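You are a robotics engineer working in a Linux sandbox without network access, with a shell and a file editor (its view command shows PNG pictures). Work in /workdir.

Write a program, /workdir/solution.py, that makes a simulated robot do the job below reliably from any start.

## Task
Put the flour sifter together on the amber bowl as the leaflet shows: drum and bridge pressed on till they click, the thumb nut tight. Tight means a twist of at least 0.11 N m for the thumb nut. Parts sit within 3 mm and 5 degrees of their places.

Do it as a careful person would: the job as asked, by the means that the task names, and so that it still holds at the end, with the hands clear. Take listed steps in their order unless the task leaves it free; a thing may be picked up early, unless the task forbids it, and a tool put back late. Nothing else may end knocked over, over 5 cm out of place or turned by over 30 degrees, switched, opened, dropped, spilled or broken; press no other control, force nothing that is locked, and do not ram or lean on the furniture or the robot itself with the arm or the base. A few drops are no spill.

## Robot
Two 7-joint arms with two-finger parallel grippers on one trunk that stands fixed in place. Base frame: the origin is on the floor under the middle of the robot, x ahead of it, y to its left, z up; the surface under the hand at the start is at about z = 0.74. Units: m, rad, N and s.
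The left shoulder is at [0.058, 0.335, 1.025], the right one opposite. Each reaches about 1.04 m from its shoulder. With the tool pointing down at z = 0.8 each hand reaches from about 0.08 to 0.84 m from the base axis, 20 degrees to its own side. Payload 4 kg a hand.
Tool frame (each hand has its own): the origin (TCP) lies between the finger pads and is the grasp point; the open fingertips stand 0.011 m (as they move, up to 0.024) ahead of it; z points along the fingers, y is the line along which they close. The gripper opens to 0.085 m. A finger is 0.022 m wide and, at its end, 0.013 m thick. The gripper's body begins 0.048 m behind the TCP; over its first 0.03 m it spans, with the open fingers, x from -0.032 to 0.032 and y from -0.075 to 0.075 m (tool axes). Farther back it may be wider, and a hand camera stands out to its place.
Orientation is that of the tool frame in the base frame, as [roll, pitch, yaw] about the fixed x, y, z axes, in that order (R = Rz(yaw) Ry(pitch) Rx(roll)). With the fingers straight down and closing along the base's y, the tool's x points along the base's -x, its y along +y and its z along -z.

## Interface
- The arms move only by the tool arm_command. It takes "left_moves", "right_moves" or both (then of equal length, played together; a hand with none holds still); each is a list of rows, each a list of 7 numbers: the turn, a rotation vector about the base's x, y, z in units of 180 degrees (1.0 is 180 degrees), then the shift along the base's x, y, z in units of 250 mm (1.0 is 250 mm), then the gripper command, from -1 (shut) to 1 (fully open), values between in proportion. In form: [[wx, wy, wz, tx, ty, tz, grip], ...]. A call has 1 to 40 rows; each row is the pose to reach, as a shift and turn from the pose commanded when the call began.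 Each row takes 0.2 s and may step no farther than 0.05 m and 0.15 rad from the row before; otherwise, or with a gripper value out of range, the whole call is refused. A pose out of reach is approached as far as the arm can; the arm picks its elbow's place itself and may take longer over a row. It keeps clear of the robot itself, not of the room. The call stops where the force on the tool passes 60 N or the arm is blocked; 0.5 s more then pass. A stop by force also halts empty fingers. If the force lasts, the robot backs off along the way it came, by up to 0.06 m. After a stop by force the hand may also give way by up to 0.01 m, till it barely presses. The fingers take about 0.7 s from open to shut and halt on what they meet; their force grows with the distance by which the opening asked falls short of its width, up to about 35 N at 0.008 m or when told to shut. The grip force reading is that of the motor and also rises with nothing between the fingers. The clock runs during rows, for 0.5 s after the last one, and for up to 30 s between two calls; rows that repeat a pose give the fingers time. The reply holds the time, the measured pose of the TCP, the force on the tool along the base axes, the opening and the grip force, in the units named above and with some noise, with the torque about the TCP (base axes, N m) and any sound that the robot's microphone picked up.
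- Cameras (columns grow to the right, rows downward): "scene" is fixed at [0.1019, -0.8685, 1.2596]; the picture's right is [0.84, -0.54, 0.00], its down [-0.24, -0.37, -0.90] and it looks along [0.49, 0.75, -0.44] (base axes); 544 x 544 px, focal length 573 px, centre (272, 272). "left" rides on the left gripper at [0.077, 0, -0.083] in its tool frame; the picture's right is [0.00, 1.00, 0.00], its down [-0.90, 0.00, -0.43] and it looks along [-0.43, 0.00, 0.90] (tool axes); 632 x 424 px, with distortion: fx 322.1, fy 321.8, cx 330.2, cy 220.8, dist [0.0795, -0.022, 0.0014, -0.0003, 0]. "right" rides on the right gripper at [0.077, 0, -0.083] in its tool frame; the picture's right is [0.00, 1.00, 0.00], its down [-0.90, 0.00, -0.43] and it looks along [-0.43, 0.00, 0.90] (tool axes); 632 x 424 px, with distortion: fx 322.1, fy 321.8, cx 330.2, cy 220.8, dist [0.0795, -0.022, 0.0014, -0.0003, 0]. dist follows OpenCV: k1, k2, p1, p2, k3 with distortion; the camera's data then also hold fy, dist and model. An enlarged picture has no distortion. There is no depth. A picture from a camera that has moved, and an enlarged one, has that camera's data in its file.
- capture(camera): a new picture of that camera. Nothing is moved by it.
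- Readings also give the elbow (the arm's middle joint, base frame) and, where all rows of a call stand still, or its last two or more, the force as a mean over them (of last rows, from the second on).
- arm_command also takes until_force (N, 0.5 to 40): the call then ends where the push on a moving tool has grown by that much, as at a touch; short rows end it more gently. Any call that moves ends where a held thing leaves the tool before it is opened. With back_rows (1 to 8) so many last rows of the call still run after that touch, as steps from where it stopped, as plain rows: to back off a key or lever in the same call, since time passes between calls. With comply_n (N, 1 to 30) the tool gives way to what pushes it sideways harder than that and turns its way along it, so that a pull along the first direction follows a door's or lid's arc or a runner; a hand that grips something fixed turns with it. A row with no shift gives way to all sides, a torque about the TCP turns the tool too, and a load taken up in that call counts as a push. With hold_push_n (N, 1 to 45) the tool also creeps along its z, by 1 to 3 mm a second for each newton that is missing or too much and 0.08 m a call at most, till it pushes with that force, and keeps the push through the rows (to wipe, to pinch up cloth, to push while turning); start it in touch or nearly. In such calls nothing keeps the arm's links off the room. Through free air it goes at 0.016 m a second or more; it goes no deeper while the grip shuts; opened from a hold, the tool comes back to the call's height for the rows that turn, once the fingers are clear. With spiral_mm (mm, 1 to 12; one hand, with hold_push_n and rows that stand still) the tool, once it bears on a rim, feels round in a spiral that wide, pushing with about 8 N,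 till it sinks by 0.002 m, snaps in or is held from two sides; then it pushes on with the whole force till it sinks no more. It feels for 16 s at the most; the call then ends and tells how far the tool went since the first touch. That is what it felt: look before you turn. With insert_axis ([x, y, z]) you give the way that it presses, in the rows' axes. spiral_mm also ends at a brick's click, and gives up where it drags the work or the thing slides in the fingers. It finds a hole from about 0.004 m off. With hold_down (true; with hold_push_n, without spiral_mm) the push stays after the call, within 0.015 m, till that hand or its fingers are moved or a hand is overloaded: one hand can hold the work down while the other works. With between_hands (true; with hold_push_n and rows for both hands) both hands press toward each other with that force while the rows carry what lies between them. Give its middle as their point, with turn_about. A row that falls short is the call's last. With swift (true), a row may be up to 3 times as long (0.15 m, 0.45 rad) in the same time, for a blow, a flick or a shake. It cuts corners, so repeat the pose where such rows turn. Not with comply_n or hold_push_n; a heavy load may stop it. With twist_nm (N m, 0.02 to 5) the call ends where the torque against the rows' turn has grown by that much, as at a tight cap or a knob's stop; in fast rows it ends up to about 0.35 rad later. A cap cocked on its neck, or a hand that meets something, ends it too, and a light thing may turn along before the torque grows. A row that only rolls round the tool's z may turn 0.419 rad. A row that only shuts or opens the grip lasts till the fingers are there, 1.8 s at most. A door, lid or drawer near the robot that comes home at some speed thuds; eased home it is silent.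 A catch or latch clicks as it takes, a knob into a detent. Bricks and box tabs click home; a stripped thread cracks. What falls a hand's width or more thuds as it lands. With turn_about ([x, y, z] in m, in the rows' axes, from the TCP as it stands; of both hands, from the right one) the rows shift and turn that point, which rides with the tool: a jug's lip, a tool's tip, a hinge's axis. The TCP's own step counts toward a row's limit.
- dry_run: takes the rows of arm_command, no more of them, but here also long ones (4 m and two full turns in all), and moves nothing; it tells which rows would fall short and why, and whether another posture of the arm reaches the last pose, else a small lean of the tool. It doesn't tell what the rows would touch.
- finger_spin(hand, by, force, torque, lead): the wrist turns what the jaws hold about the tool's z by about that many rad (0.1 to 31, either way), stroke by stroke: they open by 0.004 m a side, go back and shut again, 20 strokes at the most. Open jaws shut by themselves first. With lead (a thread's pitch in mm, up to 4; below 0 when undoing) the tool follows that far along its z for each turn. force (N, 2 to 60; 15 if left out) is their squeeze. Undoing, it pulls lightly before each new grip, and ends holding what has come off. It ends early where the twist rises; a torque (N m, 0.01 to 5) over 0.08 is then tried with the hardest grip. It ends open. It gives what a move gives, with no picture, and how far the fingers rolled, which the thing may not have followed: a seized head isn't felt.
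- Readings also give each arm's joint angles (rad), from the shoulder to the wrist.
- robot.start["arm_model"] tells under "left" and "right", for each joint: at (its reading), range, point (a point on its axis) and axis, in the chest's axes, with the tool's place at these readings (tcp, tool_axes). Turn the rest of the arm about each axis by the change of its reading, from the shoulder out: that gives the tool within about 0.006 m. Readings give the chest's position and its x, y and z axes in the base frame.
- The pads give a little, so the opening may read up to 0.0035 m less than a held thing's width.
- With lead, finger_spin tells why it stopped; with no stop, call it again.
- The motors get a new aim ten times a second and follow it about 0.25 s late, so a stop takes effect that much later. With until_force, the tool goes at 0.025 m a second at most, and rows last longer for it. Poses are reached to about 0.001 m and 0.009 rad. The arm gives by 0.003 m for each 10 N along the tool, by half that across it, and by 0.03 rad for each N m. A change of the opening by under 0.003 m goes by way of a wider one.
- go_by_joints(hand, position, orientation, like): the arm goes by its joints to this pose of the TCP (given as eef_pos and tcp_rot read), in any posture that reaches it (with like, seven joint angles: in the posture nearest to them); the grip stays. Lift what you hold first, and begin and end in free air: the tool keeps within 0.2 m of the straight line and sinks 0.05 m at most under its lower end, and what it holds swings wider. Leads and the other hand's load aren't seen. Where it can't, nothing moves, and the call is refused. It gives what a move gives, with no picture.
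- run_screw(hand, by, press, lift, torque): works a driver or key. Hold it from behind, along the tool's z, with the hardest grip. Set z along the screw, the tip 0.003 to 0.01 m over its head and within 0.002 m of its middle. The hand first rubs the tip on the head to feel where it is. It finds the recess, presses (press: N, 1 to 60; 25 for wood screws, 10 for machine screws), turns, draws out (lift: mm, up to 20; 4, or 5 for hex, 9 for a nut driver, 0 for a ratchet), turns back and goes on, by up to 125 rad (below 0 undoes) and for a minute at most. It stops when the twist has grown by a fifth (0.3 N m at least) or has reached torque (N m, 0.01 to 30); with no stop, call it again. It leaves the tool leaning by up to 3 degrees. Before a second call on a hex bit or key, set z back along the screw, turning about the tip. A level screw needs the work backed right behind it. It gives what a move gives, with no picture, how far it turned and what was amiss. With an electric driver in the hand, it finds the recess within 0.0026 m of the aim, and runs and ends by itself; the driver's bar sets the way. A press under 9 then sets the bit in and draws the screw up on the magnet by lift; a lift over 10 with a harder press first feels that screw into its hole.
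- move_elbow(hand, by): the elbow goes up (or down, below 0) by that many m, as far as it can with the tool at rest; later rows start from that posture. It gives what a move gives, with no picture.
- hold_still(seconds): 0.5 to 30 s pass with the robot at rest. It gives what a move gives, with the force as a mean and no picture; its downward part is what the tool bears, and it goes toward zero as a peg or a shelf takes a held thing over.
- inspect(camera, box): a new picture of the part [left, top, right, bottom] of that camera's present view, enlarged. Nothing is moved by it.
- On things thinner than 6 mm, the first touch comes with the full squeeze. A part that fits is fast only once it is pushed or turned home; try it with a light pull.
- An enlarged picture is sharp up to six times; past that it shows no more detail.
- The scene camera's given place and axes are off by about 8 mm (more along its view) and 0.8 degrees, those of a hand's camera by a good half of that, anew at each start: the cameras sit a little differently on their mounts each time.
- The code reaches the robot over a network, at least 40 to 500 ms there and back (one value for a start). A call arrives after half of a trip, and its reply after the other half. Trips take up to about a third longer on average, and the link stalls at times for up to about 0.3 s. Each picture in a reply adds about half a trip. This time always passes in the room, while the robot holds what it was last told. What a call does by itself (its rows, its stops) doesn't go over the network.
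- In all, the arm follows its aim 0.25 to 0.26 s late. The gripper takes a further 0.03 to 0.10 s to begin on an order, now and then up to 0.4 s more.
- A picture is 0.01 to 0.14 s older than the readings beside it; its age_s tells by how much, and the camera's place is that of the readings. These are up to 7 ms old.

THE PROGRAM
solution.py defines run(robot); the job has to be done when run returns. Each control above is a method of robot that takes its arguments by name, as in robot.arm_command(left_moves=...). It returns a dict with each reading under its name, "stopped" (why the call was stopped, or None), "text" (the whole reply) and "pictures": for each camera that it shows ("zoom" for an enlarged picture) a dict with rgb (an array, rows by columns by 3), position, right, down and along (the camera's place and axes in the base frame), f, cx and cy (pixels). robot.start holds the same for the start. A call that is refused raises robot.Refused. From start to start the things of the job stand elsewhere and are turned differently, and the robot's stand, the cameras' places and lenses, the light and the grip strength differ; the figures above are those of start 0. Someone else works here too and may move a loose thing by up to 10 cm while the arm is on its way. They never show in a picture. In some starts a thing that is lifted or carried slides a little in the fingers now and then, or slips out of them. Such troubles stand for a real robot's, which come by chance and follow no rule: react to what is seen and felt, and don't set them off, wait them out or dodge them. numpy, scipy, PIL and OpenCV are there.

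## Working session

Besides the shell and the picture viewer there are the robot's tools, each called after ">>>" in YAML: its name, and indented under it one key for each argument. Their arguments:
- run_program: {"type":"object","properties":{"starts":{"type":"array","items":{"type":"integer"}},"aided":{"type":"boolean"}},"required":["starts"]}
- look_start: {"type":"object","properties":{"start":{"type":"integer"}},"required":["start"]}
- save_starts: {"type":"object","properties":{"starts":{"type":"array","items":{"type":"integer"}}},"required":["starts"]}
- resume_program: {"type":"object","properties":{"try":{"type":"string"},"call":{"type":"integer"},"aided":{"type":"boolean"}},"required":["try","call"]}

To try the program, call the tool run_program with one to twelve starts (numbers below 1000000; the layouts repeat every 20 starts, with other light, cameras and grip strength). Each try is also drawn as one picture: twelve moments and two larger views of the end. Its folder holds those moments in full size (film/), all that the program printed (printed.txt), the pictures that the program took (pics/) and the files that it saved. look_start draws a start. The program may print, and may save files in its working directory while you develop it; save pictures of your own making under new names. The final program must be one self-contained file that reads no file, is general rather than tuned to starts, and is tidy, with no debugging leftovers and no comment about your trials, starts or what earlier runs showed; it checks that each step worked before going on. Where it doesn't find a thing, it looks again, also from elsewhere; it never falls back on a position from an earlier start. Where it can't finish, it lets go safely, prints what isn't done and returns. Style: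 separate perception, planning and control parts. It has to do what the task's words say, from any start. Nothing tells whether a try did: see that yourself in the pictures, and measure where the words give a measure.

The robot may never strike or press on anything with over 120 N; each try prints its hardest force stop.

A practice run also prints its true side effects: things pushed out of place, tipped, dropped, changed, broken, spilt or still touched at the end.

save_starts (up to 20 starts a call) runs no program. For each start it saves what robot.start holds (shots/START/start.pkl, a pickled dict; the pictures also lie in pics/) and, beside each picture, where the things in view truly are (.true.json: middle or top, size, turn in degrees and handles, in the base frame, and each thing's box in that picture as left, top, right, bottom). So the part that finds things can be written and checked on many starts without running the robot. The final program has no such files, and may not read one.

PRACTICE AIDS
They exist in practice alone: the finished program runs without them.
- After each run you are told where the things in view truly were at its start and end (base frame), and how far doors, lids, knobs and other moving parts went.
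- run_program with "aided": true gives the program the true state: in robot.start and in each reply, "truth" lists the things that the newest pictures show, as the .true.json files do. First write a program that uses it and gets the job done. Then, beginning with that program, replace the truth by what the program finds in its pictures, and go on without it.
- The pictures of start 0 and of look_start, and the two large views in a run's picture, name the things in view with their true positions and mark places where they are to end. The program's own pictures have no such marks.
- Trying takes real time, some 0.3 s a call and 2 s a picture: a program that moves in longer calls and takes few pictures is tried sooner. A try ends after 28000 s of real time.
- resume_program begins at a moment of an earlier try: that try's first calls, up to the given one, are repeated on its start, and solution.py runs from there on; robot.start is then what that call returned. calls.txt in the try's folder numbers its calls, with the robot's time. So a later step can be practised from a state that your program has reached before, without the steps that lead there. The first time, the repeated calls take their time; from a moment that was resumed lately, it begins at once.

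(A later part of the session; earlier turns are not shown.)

```bash
dmesg 2>/dev/null | grep -iE "oom|killed" | tail -8 | cut -c1-200; cd /workdir/runs; grep -E "fit#|calib|^  c" 027_start212/out.txt | sed 's/arm_co //' | awk '/calibrated/{n++} n==1' | grep -E "fit#|calib" | tail -8 | cut -c1-170; grep -E "fit#|calib" 027_start210/out.txt | sed -n '1,30p' | cut -c1-150
```

```text
    fit#30 collar v[19] at[561.9  29.1 731.4] yaw0.0 tilt0.3 d[  0.9  18.1 -10.6  -0.3  -0.1   0. ] sup0.86 col0.82
    fit#31 collar v[20] at[563.1  29.9 730.2] yaw0.0 tilt0.1 d[  2.1  18.9 -11.8  -0.1  -0.1   0. ] sup1.00 col0.97
    fit#32 collar v[21] at[559.6  26.2 730.2] yaw-0.0 tilt0.2 d[ -1.4  15.2 -11.8   0.1  -0.2   0. ] sup0.99 col0.90
    fit#33 collar v[22] at[562.1  30.6 742. ] yaw0.0 tilt0.1 d[ 1.1 19.6 -0.   0.1  0.   0. ] sup0.57 col0.61
    fit#34 collar v[23] at[565.8  27.2 730.2] yaw-0.0 tilt0.2 d[  4.8  16.2 -11.8  -0.2   0.    0. ] sup1.00 col0.97
    fit#35 collar v[24] at[562.6  31.4 742.2] yaw-0.0 tilt0.0 d[ 1.6 20.4  0.2 -0.   0.   0. ] sup0.60 col0.62
    fit#36 collar v[25] at[565.3  25.4 731.9] yaw-0.0 tilt0.1 d[  4.3  14.4 -10.1  -0.    0.1   0. ] sup1.00 col0.98
    fit#37 collar v[26] at[561.2  28.3 729.8] yaw-0.0 tilt0.3 d[  0.2  17.3 -12.2  -0.2   0.1   0. ] sup0.99 col0.84
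    fit#0 drum v[1] at[ 320.  -151.   747.9] yaw-179.3 tilt0.2 d[-1.   1.   5.9  0.2  0.1 -0. ] sup1.00 col0.97
    fit#1 drum v[2] at[ 321. -152.  742.] yaw-179.3 tilt0.0 d[0. 0. 0. 0. 0. 0.] sup0.00 col0.00
    fit#2 drum v[3] at[ 321. -152.  742.] yaw-179.3 tilt0.0 d[0. 0. 0. 0. 0. 0.] sup0.00 col0.00
    fit#3 drum v[4] at[ 322.2 -145.4  749.3] yaw179.1 tilt0.2 d[ 1.2  6.6  7.3 -0.2  0.  -1.7] sup0.69 col0.84
    fit#4 drum v[5] at[ 322.5 -153.   746.1] yaw-179.3 tilt0.2 d[ 1.5 -1.   4.1  0.1  0.2 -0. ] sup0.93 col0.98
    fit#5 drum v[6] at[ 321. -152.  742.] yaw-179.3 tilt0.0 d[0. 0. 0. 0. 0. 0.] sup0.00 col0.00
    fit#6 drum v[7] at[ 321. -152.  742.] yaw-179.3 tilt0.0 d[0. 0. 0. 0. 0. 0.] sup0.00 col0.00
    fit#7 drum v[8] at[ 326.6 -142.9  753. ] yaw179.2 tilt0.3 d[ 5.6  9.1 11.  -0.3  0.1 -1.5] sup0.83 col0.97
    fit#8 collar v[1] at[271.5 439.1 750.1] yaw0.0 tilt0.1 d[ 1.5  0.1  8.1 -0.1 -0.   0. ] sup0.88 col0.73
    fit#9 collar v[2] at[274.  436.2 752.7] yaw-0.0 tilt0.5 d[ 4.  -2.8 10.7 -0.1  0.5  0. ] sup0.78 col0.86
    fit#10 collar v[3] at[271.5 433.5 748.4] yaw0.0 tilt0.2 d[ 1.5 -5.5  6.4  0.1  0.2  0. ] sup0.81 col0.88
    fit#11 collar v[4] at[268.9 444.4 747.3] yaw-0.0 tilt0.4 d[-1.1  5.4  5.3 -0.2  0.3  0. ] sup0.81 col0.88
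    fit#12 collar v[5] at[272.  439.1 741.2] yaw-0.0 tilt0.3 d[ 2.   0.1 -0.8  0.2 -0.1  0. ] sup0.86 col0.74
    fit#13 collar v[6] at[273.7 437.2 747.4] yaw0.0 tilt0.2 d[ 3.7 -1.8  5.4  0.2  0.1  0. ] sup0.73 col0.80
    fit#14 collar v[7] at[272.9 433.4 747.9] yaw0.0 tilt0.2 d[ 2.9 -5.6  5.9  0.2  0.1  0. ] sup0.81 col0.95
    fit#15 collar v[8] at[270.6 445.  747. ] yaw-0.0 tilt0.2 d[ 0.6  6.   5.  -0.1  0.2  0. ] sup0.78 col0.80
    fit#16 drum v[9] at[ 325.8 -137.8  755. ] yaw179.2 tilt0.4 d[ 4.8 14.2 13.   0.2  0.3 -1.5] sup0.95 col0.76
    fit#17 drum v[10] at[ 331.7 -141.1  755.5] yaw179.1 tilt0.2 d[10.7 10.9 13.5 -0.   0.2 -1.6] sup0.94 col0.83
    fit#18 drum v[11] at[ 325.3 -141.2  754.9] yaw179.2 tilt0.3 d[ 4.3 10.8 12.9 -0.2  0.2 -1.5] sup0.98 col0.79
    fit#19 drum v[12] at[ 329.9 -136.2  747. ] yaw179.3 tilt0.4 d[ 8.9 15.8  5.   0.3 -0.2 -1.5] sup0.53 col0.71
    fit#20 drum v[13] at[ 323.2 -142.3  753.8] yaw179.3 tilt0.3 d[ 2.2  9.7 11.8  0.2  0.3 -1.4] sup0.91 col0.90
    fit#21 drum v[14] at[ 331.6 -134.2  754.6] yaw179.3 tilt0.3 d[10.6 17.8 12.6  0.3  0.1 -1.4] sup0.94 col0.85
    fit#22 drum v[15] at[ 328.3 -139.1  755.5] yaw179.1 tilt0.3 d[ 7.3 12.9 13.5  0.3 -0.  -1.6] sup0.97 col0.94
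>> calibrated 8.0 [-0.43 -4.61 10.67  0.19 -0.27 -0.01]
    fit#23 drum v[16] at[ 322.4 -153.4  746.3] yaw-179.3 tilt0.2 d[ 1.4 -1.4  4.3  0.1  0.2  0. ] sup0.98 col0.97
    fit#24 drum v[17] at[ 321. -152.  742.] yaw-179.3 tilt0.0 d[0. 0. 0. 0. 0. 0.] sup0.00 col0.00
    fit#25 drum v[18] at[ 321. -152.  742.] yaw-179.3 tilt0.0 d[0. 0. 0. 0. 0. 0.] sup0.00 col0.00
    fit#26 drum v[19] at[ 326.6 -142.9  753. ] yaw179.2 tilt0.3 d[ 5.6  9.1 11.  -0.3  0.1 -1.5] sup0.84 col0.96
    fit#27 collar v[16] at[272.3 438.9 741.8] yaw-0.0 tilt0.3 d[-0.7 -0.1 -0.2  0.2 -0.2  0. ] sup0.88 col0.72
    fit#28 collar v[17] at[275.2 436.8 751.9] yaw-0.0 tilt0.4 d[ 2.2 -2.2  9.9 -0.   0.4  0. ] sup0.78 col0.80
```

```bash
cd /workdir/runs; f=027_start213/out.txt; n=$(grep -n "Setback: the mesh" $f | head -1 | cut -d: -f1); sed -n "$((n-9)),$((n+6))p" $f | sed 's/arm_co //;s/ q\[[^]]*\]//' | cut -c1-200; for s in 213 214 217; do grep -E ">> survey" 027_start$s/out.txt | cut -c1-200; done; f=027_start217/out.txt; n=$(grep -n "grasp drum" $f | head -1 | cut -d: -f1); sed -n "$((n+14)),$((n+45))p" $f | sed 's/arm_co //;s/ q\[[^]]*\]//' | cut -c1-130
```

```text
    fit#86 mesh disc v[40] at[584.8 227.9 742.3] yaw-0.0 tilt0.2 d[-1.7 -1.3  0.5  0.1  0.1 -0. ] sup0.97 col1.00
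    fit#87 mesh disc v[39, 40] at[586.1 228.6 743.3] yaw-0.0 tilt1.0 d[ 1.3  0.7  1.  -1.   0.1  0. ] sup0.78 col1.00
  c145 t335 l 2  p[585.7 228.7 805. ] f[0.1, 1.1, -0.1] w29.9 
  c146 t338 l 11 {'until_force': 4} p[585.5 228.4 771.5] f[-0.4, -0.1, -0.2] w29.9 
  c147 t340 l 2  p[585.5 228.6 771.4] f[0.3, -0.4, 0.4] w11.3 
  c148 t342 l 4  p[586.8 228.4 788.7] f[1.0, 0.8, 3.7] w0.0 
    fit#88 mesh disc v[41] at[588.3 229.  760.5] yaw-0.0 tilt0.3 d[ 0.7  0.6 -0.   0.1 -0.  -0. ] sup0.28 col1.00
    fit#89 mesh disc v[41] at[585.1 227.7 742.7] yaw0.3 tilt0.1 d[ -2.5  -0.7 -17.9  -0.1   0.2   0.3] sup0.94 col1.00
>> in hand [0. 0. 0. 0. 0. 0.]
>> Setback: the mesh disc is not in the fingers as it was.
  c150 t344 l 2  p[586.5 228.8 788.9] f[-0.5, 0.2, 4.0] w14.1 
  c151 t346 l 5  p[584.7 227.7 837. ] f[-0.9, 0.5, -0.7] w14.1 
  c153 t350 l 11  p[ 448.1  463.2 1021.5] f[-0.2, -0.2, 0.0] w14.1 
  c156 t354 l 6  p[ 585.9  364.  1027.5] f[-0.3, -0.1, -0.2] w14.1 
  c159 t358 l 8  p[ 501.3  121.4 1000. ] f[0.6, 0.1, -0.5] w14.1 
  c162 t362 l 8  p[ 591.3   95.8 1052.7] f[-1.0, 1.0, 0.2] w14.1 
>> survey {'colla': [414, 242, 742], 'mesh ': [586, 227, 743], 'drum': [436, -225, 743], 'paddl': [590, -366, 744], 'bridg': [520, 493, 739], 'crank': [420, -88, 741], 'thumb': [633, -503, 741], 'bowl
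>> survey {'colla': [466, 312, 743], 'mesh ': [586, 227, 743], 'drum': [436, -224, 744], 'paddl': [590, -366, 743], 'bridg': [520, 493, 739], 'crank': [420, -88, 740], 'thumb': [633, -503, 741], 'bowl
>> survey {'mesh ': [586, 223, 743], 'drum': [435, -225, 743], 'paddl': [590, -366, 744], 'bridg': [520, 493, 739], 'crank': [420, -88, 740], 'thumb': [632, -503, 741], 'bowl': [589, 12, 740], 'colla'
>> survey {'colla': [408, 369, 743], 'mesh ': [597, 354, 743], 'drum': [418, -133, 742], 'paddl': [578, -100, 742], 'bridg': [524, 233, 739], 'crank': [515, -263, 743], 'thumb': [547, -368, 742], 'bow
>> survey {'colla': [426, 424, 743], 'mesh ': [597, 355, 744], 'drum': [418, -132, 743], 'paddl': [578, -100, 743], 'bridg': [524, 233, 739], 'crank': [516, -263, 744], 'thumb': [548, -368, 741], 'bow
>> survey {'colla': [369, 137, 743], 'mesh ': [535, -50, 740], 'drum': [377, -354, 743], 'paddl': [534, -323, 743], 'bridg': [521, 351, 745], 'crank': [498, -434, 744], 'thumb': [402, -467, 744], 'bow
>> survey {'crank': [434, -438, 743], 'thumb': [402, -466, 744], 'bowl': [369, -78, 740], 'colla': [369, -78, 790], 'mesh ': [369, -78, 803], 'drum': [369, -78, 806], 'paddl': [369, -78, 807], 'bridg'
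>> in hand [ 0.42  0.6   0.29 -0.21 -0.02  0.27]
  c155 t348 r 23  p[417.7 -48.8 904.1] f[1.1, -0.5, -1.0] w4.2 
    fit#93 drum v[42] at[367.6 -77.5 839.7] yaw179.4 tilt0.4 d[-0.1  0.4 -0.2  0.1 -0.1 -0.2] sup0.97 col0.80
    fit#94 drum v[42] at[367.7 -77.4 839.9] yaw179.4 tilt0.5 d[-0.   0.5  0.   0.1 -0.2 -0.2] sup0.99 col0.80
>> in hand [ 0.43  0.16  0.16 -0.19  0.04  0.23]
    fit#95 collar v[42] at[368.2 -77.4 790.3] yaw-0.0 tilt0.0 d[-0.4 -0.4 -0.1  0.   0.   0. ] sup0.96 col0.64
  c157 t351 r 3  p[418.3 -47.4 888.9] f[0.9, 0.2, -0.4] w4.2 
  c158 t354 r 23 {'until_force': 3} p[418.8 -46.5 879.3] f[0.4, 0.8, -0.2] w4.2 | stopped in row 13 (right hand): the force on the
>> seated [0.26 1.12 9.28 0.04 0.3  0.27]
  c159 t356 r 5  p[420.5 -47.  893.3] f[-0.4, -0.3, -1.0] w4.2 
  c160 t358 r 4  p[418.1 -47.5 903.7] f[0.7, -0.4, -0.5] w4.2 
    fit#96 drum v[43] at[368.3 -76.8 839.6] yaw179.7 tilt0.2 d[ 0.1  0.2  0.   0.1  0.  -0. ] sup0.99 col0.81
    fit#97 drum v[43] at[368.3 -76.7 839.7] yaw179.8 tilt0.2 d[0.1 0.2 0.1 0.1 0.  0. ] sup1.00 col0.81
>> in hand [ 0.12  0.2  -0.03  0.    0.08  0.02]
    fit#98 collar v[43] at[368.6 -77.1 790.4] yaw-0.0 tilt0.0 d[0.4 0.3 0.  0.  0.  0. ] sup0.96 col0.62
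  c162 t361 r 3  p[416.8 -47.1 887.9] f[-0.5, -0.6, 0.4] w4.2 
  c163 t362 r 1  p[417.4 -48.4 889.3] f[-0.2, -0.3, -0.6] w4.2 
  c164 t363 r 1  p[418.  -46.9 888.8] f[0.1, -0.3, 0.2] w4.2 
  c165 t364 r 1  p[419.  -47.5 888.6] f[0.4, 0.6, -1.9] w4.2 
  c166 t369 r 23 {'until_force': 3} p[419.  -47.4 870.7] f[0.6, -1.2, -0.6] w4.2 | heard: snap / stopped in row 20 (right hand): t
>> seated [ 0.6  -0.07  0.43 -0.08 -0.03  0.25]
  c167 t371 r 2  p[418.8 -47.3 871.7] f[0.5, -0.1, -0.2] w22.6 
  c168 t373 r 5  p[419.9 -47.6 922.7] f[-0.1, -0.1, 0.6] w22.6 
  c170 t376 r 6  p[353.5 -79.8 990.4] f[0.9, 0.8, -0.3] w22.6 
  c173 t379 r 7  p[ 426.1 -169.9  956.9] f[-1.0, 0.4, 0.0] w22.6 
    fit#99 drum v[44, 45] at[369.2 -77.1 806.9] yaw-179.6 tilt0.1 d[ 0.5 -0.1  0.5  0.1  0.   0.4] sup0.93 col0.88
>> checked drum [ 0.    0.    0.52  0.14  0.03 -0.  ]
   TRUE drum [0.37, -0.097, 0.837] -180.0 0 [0.806, 0.868]
  option left 23.5 [  0.   6.  74. -11.  11.  90.]
  option right 0.2 [   0.    0.   72.   -0.   -0. -135.]
>> grasp paddle right
  c177 t386 r 11  p[ 538.8 -429.6  889.3] f[0.6, -0.9, 0.6] w22.6 
```

```bash
cd /workdir/dev; ls; ls src; wc -l src/*; cat build.sh; cat hook.py; free -m; nproc
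```

```text
a.txt
b.txt
ba.py
build.sh
cal1.py
dims.py
e1.py
e10.py
e11.py
e12.py
e2.py
e3.py
e4.py
e5.py
e6.py
e7.py
e8.py
e9.py
geo9.pkl
geo9c.pkl
hi.py
hook.py
lib0.py
m9.pkl
mont.py
o.sh
prof.py
res.py
sm.py
src
t_ba.py
t_cond.py
t_search.py
tl.py
truth20.py
0_head.py
1_geometry.py
2_perception.py
3_planning.py
4_control.py
5_job.py
   16 src/0_head.py
  258 src/1_geometry.py
  328 src/2_perception.py
  219 src/3_planning.py
  177 src/4_control.py
  460 src/5_job.py
 1458 total
#!/bin/bash
cd /workdir
case "$1" in
 final) cat dev/src/*.py > solution.py;;
 dev) cat dev/src/*.py dev/hook.py > solution.py;;
 *) cat dev/src/*.py dev/$1.py dev/hook.py > solution.py;;
esac
python3 -m py_compile solution.py && wc -l solution.py

# ---- development hook ----
import pickle as _pk, time as _tm, re as _re
np.set_printoptions(precision=2, suppress=True, linewidth=220)
_out=open('out.txt','w'); _log=[]; _truth={}; _state={'n':0,'pic':0,'t':0}
_print=print
def P(*a): _print(*a,file=_out,flush=True)
def print(*a):
    P('>>',*a)
    if 'not done' in str(a).lower() or 'Setback' in str(a): _print(' '.join(map(str,a))[:120])
def six(a,b): return np.r_[(place_of(b)-place_of(a))/MM,rotation_between(a,b)/DEG]
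def true_pose(t):
    n=t['name'].split()[-1]; c=np.array(t['centre'],float); c[2]-=t['size'][2]/2; y=t['yaw']*DEG
    if t['tilt']==0: c[2]=t['foot_top_z'][0]
    if n=='tray': y+=np.pi/2
    return upright(c,y)@{'drum':shift(0,-.0185,0),'crank':shift(-.0247,0,0)}.get(n,np.eye(4))
_call=Rig.call
def _logged(self,control,**a):
    r=_call(self,control,**a); _state['n']+=1
    for t in r.get('truth') or []: _truth[t['name'].replace('sifter ','').replace('amber ','')]=t
    if control=='dry_run' and 'short' in r['text']: P('   DRY',r['text'][:200])
    if 'time_s' in r:
        h='left' if 'left_moves' in a or a.get('hand')=='left' else 'right' if 'right_moves' in a or a.get('hand')=='right' else _state.get('h','left'); _state['h']=h
        extra=[l for l in r['text'].split('\n') if not _re.match(r'(time_s|left_|right_|chest|(left|right) joints allow|truth)',l)]
        o={k:v for k,v in a.items() if not k.endswith('_moves')}
        rows=a.get(h+'_moves')
        P(f"  c{_state['n']} t{r['time_s']:.0f} {control[:6]} {h[0]} {len(rows) if rows else ''} {o or ''} p{(np.array(r[h+'_eef_pos'])*1e3).round(1)} f{r[h+'_ft_force']} w{r[h+'_gripper_width']*1e3:.1f} q{np.array(r[h+'_joint angles']).round(1)}",'| '+' / '.join(extra)[:330] if extra else '')
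    return r
Rig.call=_logged
_pic=Arm.picture
def _picture(self,*a,**k):
    v=_pic(self,*a,**k); _state['pic']+=1; v.id=_state['pic']; v.side=self.side; v.width=self.width; v.call=_state['n']
    v.truth=dict(_truth); _views.append(v)
    return v
_views=[]
Arm.picture=_picture
_fit=fit_shape
def fit_shape(shape,guess,views,spread,pivot=None,others=(),**k):
    f=_fit(shape,guess,views,spread,pivot,others,**k)
    _log.append(dict(shape=shape.name,guess=guess,views=[v.id for v in views],spread=spread,pivot=pivot,others=[(s.name,p) for s,p in others],fit=tuple(f),k=k))
    P(f"    fit#{len(_log)-1} {shape.name} v{[v.id for v in views]} at{(place_of(f.pose)*1e3).round(1)} yaw{yaw_of(f.pose)/DEG:.1f} tilt{tilt_of(f.pose)/DEG:.1f} d{six(guess,f.pose).round(1)} sup{f.support:.2f} col{f.colour:.2f}")
    return f
_check=Job.check
def _chk(self,step):
    try:
        r=_check(self,step); print('checked',step.part.name,six(self.bench.stack[step.part],[f for f in _log if f['shape']==step.part.name][-1]['fit'][0])); return r
    finally:
        n=step.part.name
        if n in _truth: P('   TRUE',n,_truth[n]['centre'],_truth[n]['yaw'],_truth[n]['tilt'],_truth[n]['foot_top_z'])
Job.check=_chk
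_cn=Job.check_nut
def _cn2(self,step):
    try: return _cn(self,step)
    finally: print('final',{n[:5]:(t['yaw'],t['tilt']) for n,t in _truth.items() if 'tray' not in n and 'leaf' not in n})
Job.check_nut=_cn2
_sm=solve_mount
def solve_mount(s):
    m,miss=_sm(s); print('calibrated',round(miss,1),six(np.eye(4),m)); return m,miss
_cg=rate_grasps
def rate_grasps(grasps,pose,goals,hover,posture,*a):
    o=_cg(grasps,pose,goals,hover,posture,*a); r=min(o,key=lambda x:x[0]); P('  option','left' if posture.shoulder[1]>0 else 'right',round(r[0],1),six(DOWN,r[1].tool).round()); return o
_plan=Job.plan
def _plan2(self,arms,part,*a):
    r=_plan(self,arms,part,*a); print('grasp',part.name,r[0].side); return r
Job.plan=_plan2
_ml=Job.measure_load
def _ml2(self,arm,view):
    b=arm.load.pose
    try: _ml(self,arm,view)
    finally: print('in hand',six(b,arm.load.pose))
Job.measure_load=_ml2
_si=Job.sight
def _si2(self,*a):
    _state['goal']=_si(self,*a); return _state['goal']
Job.sight=_si2
_lo=Arm.lower
def _lo2(self,*a,**k):
    r=_lo(self,*a,**k)
    if self.load and 'goal' in _state: print('seated',six(_state['goal'],self.pose@self.load.pose))
    return r
Arm.lower=_lo2
_su=Bench.survey
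def _su2(self):
    _su(self); print('survey',{s.name[:5]:None if p is None else (place_of(p)*1e3).round().astype(int).tolist() for s,p in self.things()})
    if self.surveys>1: print('truth',{n[:6]:(t['centre'],t['tilt']) for n,t in _truth.items() if 'tray' not in n and 'leaf' not in n})
Bench.survey=_su2
_run=run
def run(robot):
    for t in robot.start.get('truth') or []: _truth[t['name'].replace('sifter ','').replace('amber ','')]=t
    try: _run(robot)
    except Exception as e:
        import traceback; P(traceback.format_exc()); _print("CRASH",repr(e)[:200])
    finally:
        V={v.id:dict(png=cv2.imencode('.png',v.rgb)[1].tobytes(),stated=v.stated,mount=v.mount,focal=v.focal,centre=v.centre,lens=v.lens,width=v.width,side=v.side,call=v.call,truth=v.truth) for v in _views}
        _pk.dump((V,_log),open('log.pkl','wb'))
               total        used        free      shared  buff/cache   available
Mem:            3987         364        3495          13         348        3622
Swap:              0           0           0
2
```

```bash
cd /workdir/dev; cat src/0_head.py src/1_*.py
```

```text
"""Assemble the flour sifter on the amber bowl.

The file has five parts: geometry (shapes of the parts and of the hand), perception (finding
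and measuring parts with the hand cameras), planning (choosing hands, grasps and postures),
control (moving one arm) and the job itself (the leaflet's steps, each with its check).
Poses are 4 x 4 matrices in the base frame. Shapes are written in mm and stored in m.
"""
import re
from collections import namedtuple
from itertools import dropwhile, product

import cv2
import numpy as np
from scipy.optimize import least_squares
from scipy.spatial.transform import Rotation

# ======================================================================================
# Geometry
# ======================================================================================

MM = 1e-3
DEG = np.pi / 180
TABLE = 0.74
TRAY_FLOOR = 4 * MM
TRAY_RIM = 12 * MM


def shift(x=0.0, y=0.0, z=0.0):
    pose = np.eye(4)
    pose[:3, 3] = x, y, z
    return pose


def turn(x=0.0, y=0.0, z=0.0):
    pose = np.eye(4)
    pose[:3, :3] = Rotation.from_rotvec([x, y, z]).as_matrix()
    return pose


def twist(six):
    return shift(*six[:3]) @ turn(*six[3:])


def inverse(pose):
    return np.linalg.inv(pose)


def carry(pose, points):
    return np.asarray(points) @ pose[:3, :3].T + pose[:3, 3]


def place_of(pose):
    return pose[:3, 3].copy()


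def yaw_of(pose):
    return np.arctan2(pose[1, 0], pose[0, 0])


def tilt_of(pose):
    return np.arccos(np.clip(pose[2, 2], -1, 1))


def upright(place, yaw=0.0):
    return shift(*place) @ turn(z=yaw)


def rotation_between(start, end):
    return Rotation.from_matrix(end[:3, :3] @ start[:3, :3].T).as_rotvec()


def wrap(angle, period=2 * np.pi):
    return (angle + period / 2) % period - period / 2


def apart(first, second):
    """Horizontal distance between two poses."""
    return np.linalg.norm(first[:2, 3] - second[:2, 3])


DOWN = turn(y=np.pi)
CAMERA_TILT = 25.5 * DEG
CAMERA_IN_TOOL = shift(76.9 * MM, 0, -83.3 * MM) @ turn(y=-CAMERA_TILT) @ turn(z=np.pi / 2)


def corner_distance(*excess):
    outside = np.sqrt(sum(np.maximum(e, 0) ** 2 for e in excess))
    return outside + np.minimum(np.maximum.reduce(excess), 0)


class Tube:
    """An upright tube, or a rod if its inner radius is 0."""

    def __init__(self, inner, outer, low, high, x=0):
        self.inner = inner * MM if inner else -1.0
        self.outer, self.low, self.high, self.x = outer * MM, low * MM, high * MM, x * MM

    def distance(self, points):
        radius, z = np.hypot(points[..., 0] - self.x, points[..., 1]), points[..., 2]
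        return corner_distance(np.maximum(radius - self.outer, self.inner - radius),
                               np.maximum(self.low - z, z - self.high))


class Block:
    """A box given by its ranges along x, y and z."""

    def __init__(self, *ranges):
        self.low, self.high = np.sort(ranges).T * MM

    def distance(self, points):
        excess = np.maximum(self.low - points, points - self.high)
        return corner_distance(*np.moveaxis(excess, -1, 0))

    def grid(self, spacing):
        axes = [np.linspace(a, b, int((b - a) / spacing) + 2) for a, b in zip(self.low, self.high)]
        return np.stack(np.meshgrid(*axes), -1).reshape(-1, 3)


def arc(radius, z, start=0, end=360, x=0):
    angles = np.linspace(start, end, max(int(abs(end - start) / 2), 8) + 1) * DEG
    return np.column_stack([x + radius * np.cos(angles), radius * np.sin(angles),
                            np.full(len(angles), z)])


def line(*corners):
    return np.array(corners, float)


def with_turns(curves, count):
    """The curves and their copies, turned evenly about z."""
    return [carry(turn(z=2 * np.pi * k / count), curve) for k in range(count) for curve in curves]


def sample_curves(curves, spacing):
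    """Evenly spaced points on polylines (mm), and the unit tangents there."""
    points, tangents = [], []
    for curve in curves:
        run = np.r_[0, np.cumsum(np.linalg.norm(np.diff(curve, axis=0), axis=1))]
        count = max(int(run[-1] / spacing), 2)
        at = (np.arange(count) + 0.5) * run[-1] / count
        before, after = (np.column_stack([np.interp(at + d, run, c) for c in curve.T])
                         for d in (-0.1, 0.1))
        points.append((before + after) / 2 * MM)
        tangents.append((after - before) / np.linalg.norm(after - before, axis=1)[:, None])
    return np.vstack(points), np.vstack(tangents)


class Shape:
    """What is known of a thing. Its origin is the middle of its foot, z points up.

    solids, cuts: its volume. edges: its sharp edges. rounds: tubes whose flanks show as outlines.
    outline: the edges at about one height by which it is searched for. period: its symmetry
    about z (0 if round).
    """

    def __init__(self, name, colour, period, solids, outline=(), edges=(), rounds=(), cuts=(),
                 spacing=2.0):
        self.name, self.colour, self.period = name, colour, period
        self.solids, self.cuts, self.rounds = solids, cuts, rounds
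        self.outline, self.spacing = outline, spacing
        self.curves = [*outline, *edges]
        self.points, self.tangents = sample_curves(self.curves, spacing)
        self.level = np.median(sample_curves(outline, spacing)[0][:, 2])
        self.middle = (self.points.min(0) + self.points.max(0)) / 2
        self.radius = np.linalg.norm(self.points[:, :2], axis=1).max()
        self.height = max(np.max(solid.high if isinstance(solid, Tube) else solid.high[2])
                          for solid in solids)

    def distance(self, points):
        gap = np.minimum.reduce([solid.distance(points) for solid in self.solids])
        return np.maximum.reduce([gap, *(-cut.distance(points) for cut in self.cuts)])

    def edges_from(self, eye):
        """Edge points and tangents for an eye at this place in the shape's frame."""
        points, tangents = [self.points], [self.tangents]
        for tube in self.rounds:
            away = eye[:2] - (tube.x, 0)
            if np.linalg.norm(away) < 1.5 * tube.outer:
                continue
            heights = np.arange(tube.low, tube.high, self.spacing * MM)
            for side in (-1, 1):
                angle = np.arctan2(away[1], away[0]) + side * np.arccos(
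                    tube.outer / np.linalg.norm(away))
                foot = tube.x + tube.outer * np.cos(angle), tube.outer * np.sin(angle), 0
                points.append(foot + np.outer(heights, (0, 0, 1)))
                tangents.append(np.tile((0.0, 0.0, 1.0), (len(heights), 1)))
        return np.vstack(points), np.vstack(tangents)


BOWL = Shape(
    "bowl", "amber", 0, [Tube(57, 60, 0, 60)],
    outline=[arc(60, 60)], edges=[arc(57, 60)], rounds=[Tube(0, 60, 3, 58)], spacing=2.5)

COLLAR = Shape(
    "collar", "blue", 0, [Tube(60.6, 64.3, 10, 25.5), Tube(50, 64, 10, 13), Tube(50, 56, 1, 10)],
    outline=[arc(64.4, 26.75)],
    edges=[arc(49.92, 13), arc(60.5, 25.5), arc(64.4, 10.3)], spacing=2.5)

MESH = Shape(
    "mesh disc", "grey", 0, [Tube(0, 60, 0, 2.5), Tube(0, 6, 0, 18)],
    outline=[arc(60.2, 2.5), arc(52.6, 2.7)], rounds=[Tube(0, 6, 5, 18)], spacing=2.0)

DRUM = Shape(
    "drum", "blue", 2 * np.pi, [Tube(56.5, 60, 0, 62), Block((-4.2, 4.2), (59, 95), (50, 57)),
                                Block((-4.2, 4.2), (88, 95), (19, 57))],
    cuts=[Block((-70, 70), (-10.5, 10.5), (54.4, 70))],
    outline=with_turns([arc(59.92, 62, 10.1, 169.9), arc(56.5, 62, 10.7, 169.3)], 2)
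    + [line((x, 62, 54), (x, 84, 54)) for x in (-4.4, 4.4)],
    edges=with_turns([line((59.1, y, 55), (59.1, y, 62), (55.5, y, 62), (55.5, y, 55))
                      for y in (-10.5, 10.5)] + [arc(r, 54.4, -10, 10) for r in (56.5, 60)], 2)
    + [arc(59.9, 1.2), arc(56.6, 0.7)], rounds=[Tube(0, 60, 3, 55)], spacing=2.5)

PADDLE = Shape(
    "paddle", "white", np.pi / 2,
    [Tube(0, 10.5, 0, 20), Tube(0, 5, 0, 71), Block((-3.5, 3.5), (-3.5, 3.5), (70, 81)),
     Tube(0, 2.8, 80, 91), Block((-52, 52), (-1.4, 1.4), (1, 12.5)),
     Block((-1.4, 1.4), (-52, 52), (1, 12.5))],
    outline=with_turns([line((12, -1.4, 12.5), (52, -1.4, 12.5), (52, 1.4, 12.5),
                             (12, 1.4, 12.5))], 4),
    edges=with_turns([line((12, y, 1), (52, y, 1), (52, y, 12)) for y in (-1.4, 1.4)], 4)
    + [arc(10.4, 20.7), arc(5, 71)],
    rounds=[Tube(0, 10.5, 2, 20), Tube(0, 5, 26, 71), Tube(0, 2.9, 82, 90)], spacing=1.5)

BRIDGE = Shape(
    "bridge", "white", np.pi,
    [Block((-66, 66), (-10, 10), (7.4, 13.7)), Tube(0, 14, 7.4, 21),
     Block((-66, -62), (-10, 10), (0, 8)), Block((62, 66), (-10, 10), (0, 8))],
    cuts=[Tube(0, 5.4, 0, 30)],
    outline=with_turns([line((11, -10, 13.9), (66, -10, 13.9), (66, 10, 13.9), (11, 10, 13.9))], 2),
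    edges=with_turns([line((11, y, 7.4), (62, y, 7.4), (62, y, 0), (66, y, 0), (66, y, 13))
                      for y in (-10, 10)] + [line((66, -10, 0), (66, 10, 0))], 2)
    + [arc(14.05, 21.4), arc(5.55, 22)], rounds=[Tube(0, 14, 8, 21)], spacing=1.5)

CRANK_THROW = 50 * MM
CRANK = Shape(
    "crank", "red", 2 * np.pi,
    [Block((0, 50), (-10, 10), (0, 10)), Tube(0, 10, 0, 10), Tube(0, 9.4, 0, 10, x=50),
     Tube(0, 9, 10, 34, x=50), Tube(0, 5, 30, 37, x=50)],
    cuts=[Block((-3.9, 3.9), (-3.9, 3.9), (-1, 11))],
    outline=[line((0, y, 10), (48, y, 10)) for y in (-10, 10)] + [arc(10, 10, 90, 270)]
    + with_turns([line((3.9, -3.9, 10), (3.9, 3.9, 10))], 4),
    edges=[line((0, y, 0), (48, y, 0)) for y in (-10, 10)] + [arc(10, 0, 90, 270)]
    + [arc(9.8, z, -80, 80, x=50) for z in (0, 10)],
    rounds=[Tube(0, 9, 15, 33, x=50)], spacing=1.0)

NUT = Shape(
    "thumb nut", "black", 0, [Tube(3.3, 12.6, 2, 12), Tube(3.4, 11, 0, 13.7)],
    outline=[arc(12.95, 12), arc(3.4, 13.6)], edges=[arc(11, 14), arc(12.95, 2)],
    rounds=[Tube(0, 13, 3, 12)], spacing=0.7)

TRAY = Shape(
    "tray", "grey", np.pi, [Block((-170, 170), (-140, 140), (0, 12))],
    cuts=[Block((-161, 161), (-131, 131), (4, 20))],
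    outline=with_turns([line((170, -122, 10), (170, 122, 10)),
                        line((-152, 140, 10), (152, 140, 10))], 2), spacing=5.0)


def finger_length(width):
    """How far the fingertips stand ahead of the TCP at this opening."""
    return np.interp(width, [0, 0.03, 0.05, 0.07, 0.085], [0.024, 0.0235, 0.021, 0.0165, 0.011])


def hand_blocks(width):
    """The hand at this opening, in the tool's frame: first the two fingers, then the rest."""
    half, tip = width / 2 / MM, finger_length(width) / MM
    fingers = [Block((-11, 11), (s * half, s * (half + 13)), (tip - 40, tip)) for s in (-1, 1)]
    links = [Block((-18, 18), (s * (half - 1), s * (half + 32)), (tip - 58, tip - 39))
             for s in (-1, 1)]
    return fingers + links + [Block((-20, 20), (-76, 76), (-95, -34)),
                              Block((-58, 40), (-40, 40), (-250, -85)),
                              Block((40, 98), (-22, 22), (-125, -86)),
                              Block((30, 76), (-46, 46), (-166, -134))]
```

```bash
cd /workdir/dev; cat src/2_*.py
```

```text
# ======================================================================================
# Perception
# ======================================================================================

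Fit = namedtuple("Fit", "pose support colour")
Trace = namedtuple("Trace", "view points pixels normals response")
PROFILE_STEP = 0.5
INDEPENDENT_POINTS = 60


def ramp(value, low, high):
    return np.clip((value - low) / (high - low), 0, 1)


def colour_share(colour, rgb, usual):
    """How well each pixel suits a part's colour, from 0 to 1; usual is the scene's brightness."""
    red, green, blue = np.moveaxis(rgb.astype(np.float32) + 8, -1, 0)
    light = (red + green + blue) / 3 / usual
    neutral = ramp(abs(red - blue) / np.maximum(red, blue), 0.42, 0.27)
    if colour == "blue":
        return ramp(1 - np.maximum(red, green) / blue, 0.12, 0.3)
    if colour == "red":
        return ramp(1 - green / red, 0.25, 0.45) * ramp((green - blue) / red, 0.2, 0.1)
    if colour == "amber":
        return ramp(1 - blue / red, 0.3, 0.55) * ramp((green - blue) / red, 0.03, 0.12)
    if colour == "black":
        return neutral * ramp(light, 1.0, 0.65)
    if colour == "white":
        return neutral * ramp(light, 0.5, 0.95)
    return neutral


def gradients(rgb, blur):
    """Colour gradients along the columns and rows, relative to the brightness nearby."""
    image = cv2.GaussianBlur(rgb.astype(np.float32), (0, 0), blur)
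    light = 2 * (cv2.GaussianBlur(image.mean(2), (0, 0), 4) + 20)[..., None]
    return [cv2.Sobel(image, -1, dx, 1 - dx, ksize=1) / light for dx in (1, 0)]


def look_up(image, pixels):
    pixels = pixels.astype(np.float32)
    return cv2.remap(image, pixels[..., 0], pixels[..., 1], cv2.INTER_LINEAR)


def unobstructed(eye, points, distance):
    """Which points are seen from the eye, past a volume given by its distance function."""
    rays = eye - points
    rays /= np.linalg.norm(rays, axis=1)[:, None]
    steps = np.r_[np.arange(0.7, 12, 1.2), np.arange(12, 130, 2.2)] * MM
    probes = (points[:, None] + steps[:, None] * rays[:, None]).astype(np.float32)
    return distance(probes).min(1) > -0.2 * MM


class View:
    """A picture of a hand camera; mount is how that camera sits off its stated place."""

    def __init__(self, picture, mount, width):
        self.rgb, self.mount = picture["rgb"], mount
        axes = np.column_stack([picture["right"], picture["down"], picture["along"]])
        self.stated = shift(*picture["position"]) @ turn(*Rotation.from_matrix(axes).as_rotvec())
        self.tool = self.stated @ inverse(CAMERA_IN_TOOL)
        self.focal = np.array([picture["f"], picture.get("fy", picture["f"])])
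        self.centre = np.array([picture["cx"], picture["cy"]]) - 0.5
        self.lens = picture.get("dist")
        self.hand = hand_blocks(width)[:5]
        self.usual = np.percentile(self.rgb.mean(2), 60) + 8
        self.slopes = gradients(self.rgb, 0.9)
        self.faint = max(0.012, 2.5 * np.median(np.linalg.norm(self.slopes[0], axis=2)))

    @property
    def camera(self):
        return self.stated @ self.mount

    def project(self, points, mount=None):
        seen = carry(inverse(self.camera if mount is None else self.stated @ mount), points)
        flat = seen[..., :2] / np.maximum(seen[..., 2:], 0.01)
        if self.lens is not None:
            k1, k2, p1, p2 = self.lens[:4]
            x, y = flat[..., 0], flat[..., 1]
            square = np.minimum(x * x + y * y, 2.0)
            flat = flat * (1 + k1 * square + k2 * square ** 2)[..., None] + np.stack(
                [2 * p1 * x * y + p2 * (square + 2 * x * x),
                 2 * p2 * x * y + p1 * (square + 2 * y * y)], -1)
        return flat * self.focal + self.centre

    def free_pixels(self):
        """A mask of the picture without its border and without the hand itself."""
        mask = np.zeros(self.rgb.shape[:2], np.uint8)
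        mask[3:-3, 3:-3] = 1
        for block in self.hand:
            corners = self.project(carry(self.tool, block.grid(1.0)))
            hull = cv2.convexHull(np.clip(corners, -5000, 5000).astype(np.int32))
            cv2.fillConvexPoly(mask, hull, 0)
        return cv2.erode(mask, np.ones((5, 5), np.uint8))

    def sees(self, points, things):
        """Which points lie in the picture, hidden neither by the hand nor by (shape, pose)s."""
        eye, pixels = place_of(self.camera), self.project(points)
        seen = np.all((pixels > 3) & (pixels < np.array(self.rgb.shape[1::-1]) - 4), axis=1)
        volumes = [(shape.distance, pose) for shape, pose in things]
        volumes.append((lambda p: np.minimum.reduce([b.distance(p) for b in self.hand]) - MM,
                        self.tool))
        for distance, pose in volumes:
            if seen.any():
                back = inverse(pose)
                seen[seen] = unobstructed(carry(back, eye), carry(back, points[seen]), distance)
        return seen

    def pixels_per_metre(self, point):
        return self.focal[0] / carry(inverse(self.camera), point)[2]


def trace_edges(view, shape, pose, reach, others=()):
    """Edge strength along the normal of each visible edge point, up to reach pixels each way."""
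    points, tangents = shape.edges_from(carry(inverse(pose), place_of(view.camera)))
    points, tangents = carry(pose, points), tangents @ pose[:3, :3].T
    pixels = view.project(points)
    along = view.project(points + 0.1 * MM * tangents) - pixels
    length = np.linalg.norm(along, axis=1)
    keep = length > 0.03 * MM * view.pixels_per_metre(place_of(pose))
    keep[keep] = view.sees(points[keep], [(shape, pose), *others])
    if keep.sum() < 8:
        return None
    points, pixels, along = points[keep], pixels[keep], along[keep] / length[keep, None]
    normals = along[:, ::-1] * (1, -1)
    offsets = np.arange(-reach, reach + 0.1, PROFILE_STEP)
    probes = pixels[:, None] + offsets[:, None] * normals[:, None]
    du, dv = (sum(look_up(slope, probes + d * along[:, None]) for d in (-1.5, 0, 1.5)) / 3
              for slope in view.slopes)
    across, lengthwise = (np.linalg.norm(du * d[:, None, :1] + dv * d[:, None, 1:], axis=2)
                          for d in (normals, along))
    return Trace(view, points, pixels, normals, np.maximum(across - lengthwise, 0) / view.faint)


def nearest_peaks(response):
    """For every place on each profile: where its nearest edge lies (px), and how clear it is."""
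    before, here, after = response[:, :-2], response[:, 1:-1], response[:, 2:]
    around = cv2.dilate(response.astype(np.float32), np.ones((1, 9), np.uint8))[:, 1:-1]
    peak = (here > before) & (here >= after) & (here > 0.6) & (here > 0.4 * around)
    index = np.arange(here.shape[1])
    exact = index + 0.5 * (before - after) / np.minimum(before - 2 * here + after, -1e-9)
    left = np.maximum.accumulate(np.where(peak, index, -9999), axis=1)
    right = np.minimum.accumulate(np.where(peak, index, 9999)[:, ::-1], axis=1)[:, ::-1]
    pick = np.clip(np.where(index - left <= right - index, left, right), 0, index[-1])
    clarity = np.where(peak, here / (here + 1.5), 0)
    return ((np.take_along_axis(exact, pick, 1) - index[-1] / 2) * PROFILE_STEP,
            np.take_along_axis(clarity, pick, 1))


def best_step(traces, pivot, spread, pull, tries):
    """The twist about pivot that lays the traced points best on edges, and the share that do.

    spread is the twist's likely size; pull is the twist that leads back to the first guess.
    """
    rows, pitch = [], []
    for trace in traces:
        local = carry(inverse(pivot), trace.points)
        moved = [trace.view.project(carry(pivot @ twist(d), local)) for d in np.eye(6) * 1e-4]
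        rows.append(np.column_stack([((m - trace.pixels) * trace.normals).sum(1) for m in moved]))
    rates = np.vstack(rows) * 1e4 * spread
    where, clarity = nearest_peaks(np.vstack([trace.response for trace in traces]))
    each, middle = np.arange(len(rates)), (where.shape[1] - 1) / 2
    home = pull / np.maximum(spread, 1e-9)

    def misses(steps, width):
        offsets = steps @ rates.T
        at = np.clip(np.rint(offsets / PROFILE_STEP + middle), 0, 2 * middle).astype(int)
        miss = where[each, at] - offsets
        return miss, clarity[each, at] * np.exp(-0.5 * (miss / width) ** 2)

    def worth(steps, width):
        return misses(steps, width)[1].mean(1) - 0.002 * ((steps - home) ** 2).sum(1)

    steps, widths = np.zeros((1, 6)), [1.5, 1.0, 0.8, 0.8]
    if tries:
        wide = np.clip(np.median(np.linalg.norm(rates, axis=1)) / 5, 1.5, 6)
        steps = np.vstack([steps, np.random.default_rng(0).normal(size=(tries, 6)) * (spread > 0)])
        steps = steps[np.r_[0, np.argsort(-worth(steps, wide))[:40]]]
        widths = [*np.geomspace(wide, 0.9, 8), 0.8, 0.8]
    for width in widths:
        miss, weight = misses(steps, width)
        weighted = weight[..., None] * rates * min(INDEPENDENT_POINTS / len(rates), 1)
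        stiffness = weighted.transpose(0, 2, 1) @ rates + 2 * np.eye(6)
        drive = np.einsum("snk,sn->sk", weighted, miss) + 2 * (home - steps)
        steps = steps + np.linalg.solve(stiffness, drive[..., None])[..., 0]
    best = np.argmax(worth(steps, 0.9))
    support = np.mean(misses(steps[best:best + 1], 1.0)[1] > 0.2)
    return steps[best] * spread, support


def colour_match(shape, pose, views):
    """How far the pixels just inside a shape's edges have its colour."""
    inner = (shape.points[::3, None] + 1.2 * MM * np.vstack([np.eye(3), -np.eye(3)])).reshape(-1, 3)
    inner = inner[shape.distance(inner) < -0.3 * MM]
    points = carry(pose, np.vstack([inner, shape.points[::10]]))
    shares = []
    for view in views:
        pixels = view.project(points[view.sees(points, [])])
        if len(pixels):
            shares.append(colour_share(shape.colour, look_up(view.rgb, pixels[None]), view.usual))
    return np.hstack(shares).mean() if shares else 0.0


def fit_shape(shape, guess, views, spread, pivot=None, others=()):
    """The pose near guess at which a shape's edges lie best on those in the views.

    spread: how far it may be off, in mm along and degrees about the axes of pivot.
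    """
    pivot = guess if pivot is None else pivot
    spread = np.array(spread) * np.repeat([MM, DEG], 3)
    spread[5] *= bool(shape.period) or pivot is not guess
    slack = 2.2 * (spread[:3].max() + spread[3:].max() * shape.radius)
    scale = max(view.pixels_per_metre(place_of(guess)) for view in views)
    total, pose = np.zeros(6), guess
    for share, tries in ((1, 1500), (0.4, 300), (0, 0)):
        reach = int(np.clip(share * slack * scale, 5, 90))
        traces = [trace for view in views
                  if (trace := trace_edges(view, shape, pose, reach, others))]
        if not traces:
            return Fit(guess, 0.0, 0.0)
        step, support = best_step(traces, pivot, spread, -total, tries)
        total += step
        pose = pivot @ twist(total) @ inverse(pivot) @ guess
    return Fit(pose, support, colour_match(shape, pose, views))


def plan_fields(views, colour, corner, cells, cell, height):
    """Edge directions (as doubled angles) and colour on a level plane, averaged over the views."""
    xs, ys = (corner[k] + cell * np.arange(cells[k]) for k in (0, 1))
    plane = np.stack([*np.meshgrid(xs, ys), np.full((cells[1], cells[0]), height)], -1)
    total, count = np.zeros((cells[1], cells[0], 3), np.float32), 0
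    for view in views:
        pixels = view.project(plane)
        free = look_up(view.free_pixels(), pixels)
        shrink = cell * view.focal[0] / max(view.camera[2, 3] - height, 0.1)
        image = look_up(cv2.GaussianBlur(view.rgb, (0, 0), max(0.3, 0.35 * shrink)), pixels)
        du, dv = gradients(image, 0.6)
        field = np.stack([(du * du - dv * dv).sum(2), 2 * (du * dv).sum(2)], -1)
        field /= np.linalg.norm(field, axis=2, keepdims=True) + 0.05 ** 2
        free = cv2.erode(free, np.ones((5, 5), np.uint8))
        total += np.dstack([field, colour_share(colour, image, view.usual)]) * free[..., None]
        count = count + free
    return total / np.maximum(count, 1)[..., None].astype(np.float32)


def search_shape(shape, views, middle, half_size, cell, floor=TABLE + 2 * MM, count=4):
    """The likeliest upright poses of a shape in a rectangle, best first, as (score, pose)."""
    half = int(shape.radius / cell) + 3
    corner = np.asarray(middle[:2]) - half_size - half * cell
    cells = (2 * (np.asarray(half_size) * np.ones(2) / cell + half)).astype(int) + 1
    fields = plan_fields(views, shape.colour, corner, cells, cell, floor + shape.level)
    fields = cv2.split(cv2.GaussianBlur(fields, (0, 0), 0.7))
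    points, tangents = sample_curves(shape.outline, min(cell / MM / 2, 1.0))
    nearby = (points[:, None] + 1.2 * MM * np.vstack([np.eye(3), -np.eye(3)])).reshape(-1, 3)
    body = nearby[shape.distance(nearby - (0, 0, 1.6 * MM)) < 0]

    def response(field, at, weights, yaw):
        kernel = np.zeros((2 * half + 1, 2 * half + 1), np.float32)
        column, row = np.rint(carry(turn(z=yaw), at)[:, :2] / cell).astype(int).T + half
        np.add.at(kernel, (row, column), weights / len(at))
        return cv2.filter2D(field, -1, kernel, borderType=cv2.BORDER_CONSTANT)

    best, best_yaw = np.full(cells[::-1], -1.0), np.zeros(cells[::-1])
    for yaw in np.arange(0, shape.period + 1e-6, np.clip(1.5 * cell / shape.radius, 0.03, 0.1)):
        doubled = 2 * (np.arctan2(tangents[:, 0], -tangents[:, 1]) + yaw)
        score = (response(fields[0], points, np.cos(doubled), yaw)
                 + response(fields[1], points, np.sin(doubled), yaw))
        score *= 0.15 + 0.85 * response(fields[2], body, 1.0, yaw)
        best_yaw[score > best] = yaw
        best = np.maximum(best, score)
    best, found = best[half:-half, half:-half], []
    for _ in range(count):
        row, column = np.unravel_index(np.argmax(best), best.shape)
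        place = corner + (np.array([column, row]) + half) * cell
        found.append((best[row, column], upright((*place, floor), best_yaw[row + half, column + half])))
        cv2.circle(best, (int(column), int(row)), int(0.6 * shape.radius / cell), -1.0, -1)
    return found


def trusted(fit):
    return fit.support > 0.5 and fit.colour > 0.15


def merit(fit):
    return fit.support * min(fit.colour / 0.35, 1)


def find_shape(shape, views, middle, half_size, floor=TABLE + 2 * MM, others=()):
    """The best fit of a shape that stands about upright somewhere in a rectangle."""
    cell = (3 if shape.radius > 0.055 else 2) * MM
    return max((fit_shape(shape, pose, views, (2.5, 2.5, 2, 2, 2, 4), others=others)
                for _, pose in search_shape(shape, views, middle, half_size, cell, floor)), key=merit)


def find_ring(views, middle, half_size):
    """The drum or the collar and its rough pose, in views whose camera may sit askew."""
    options = []
    for ring in (DRUM, COLLAR):
        pose = search_shape(ring, views, middle, half_size, 3 * MM)[0][1]
        fits = [fit_shape(ring, pose, [view], (8, 8, 6, 0.7, 0.7, 4)) for view in views]
        options.append((sum(sorted(map(merit, fits))[-3:]), ring, pose))
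    return max(options, key=lambda option: option[0])[1:]


def fit_held(part, guess, view):
    """A part in the fingers: still about where it was gripped, or where it has slid to."""
    still, slid = (fit_shape(part, guess, [view], spread, pivot=view.tool)
                   for spread in ((0.8, 0.8, 0.3, 0.4, 0.4, 1), (3, 1, 4, 2, 6, 3)))
    return still if still.support > slid.support - 0.05 else slid


def solve_mount(sightings):
    """A camera's mount, from (view, pose) sightings of one point that stands still.

    Also gives the largest miss, as a multiple of what is usual.
    """
    seen = [carry(inverse(view.camera), point) for view, point in sightings]
    usual = np.array([0.4, 0.4, 0.8]) * MM

    def misses(x):
        return np.concatenate([(carry(inverse(view.stated @ twist(x[:6])), x[6:]) - point) / usual
                               for (view, _), point in zip(sightings, seen)]
                              + [x[:3] / np.array([4, 4, 8]) / MM, x[3:6] / (0.5 * DEG)])

    x = least_squares(misses, np.r_[np.zeros(6), sightings[0][1]], loss="soft_l1", x_scale=MM).x
    return twist(x[:6]), abs(misses(x)[:-6]).max()
```

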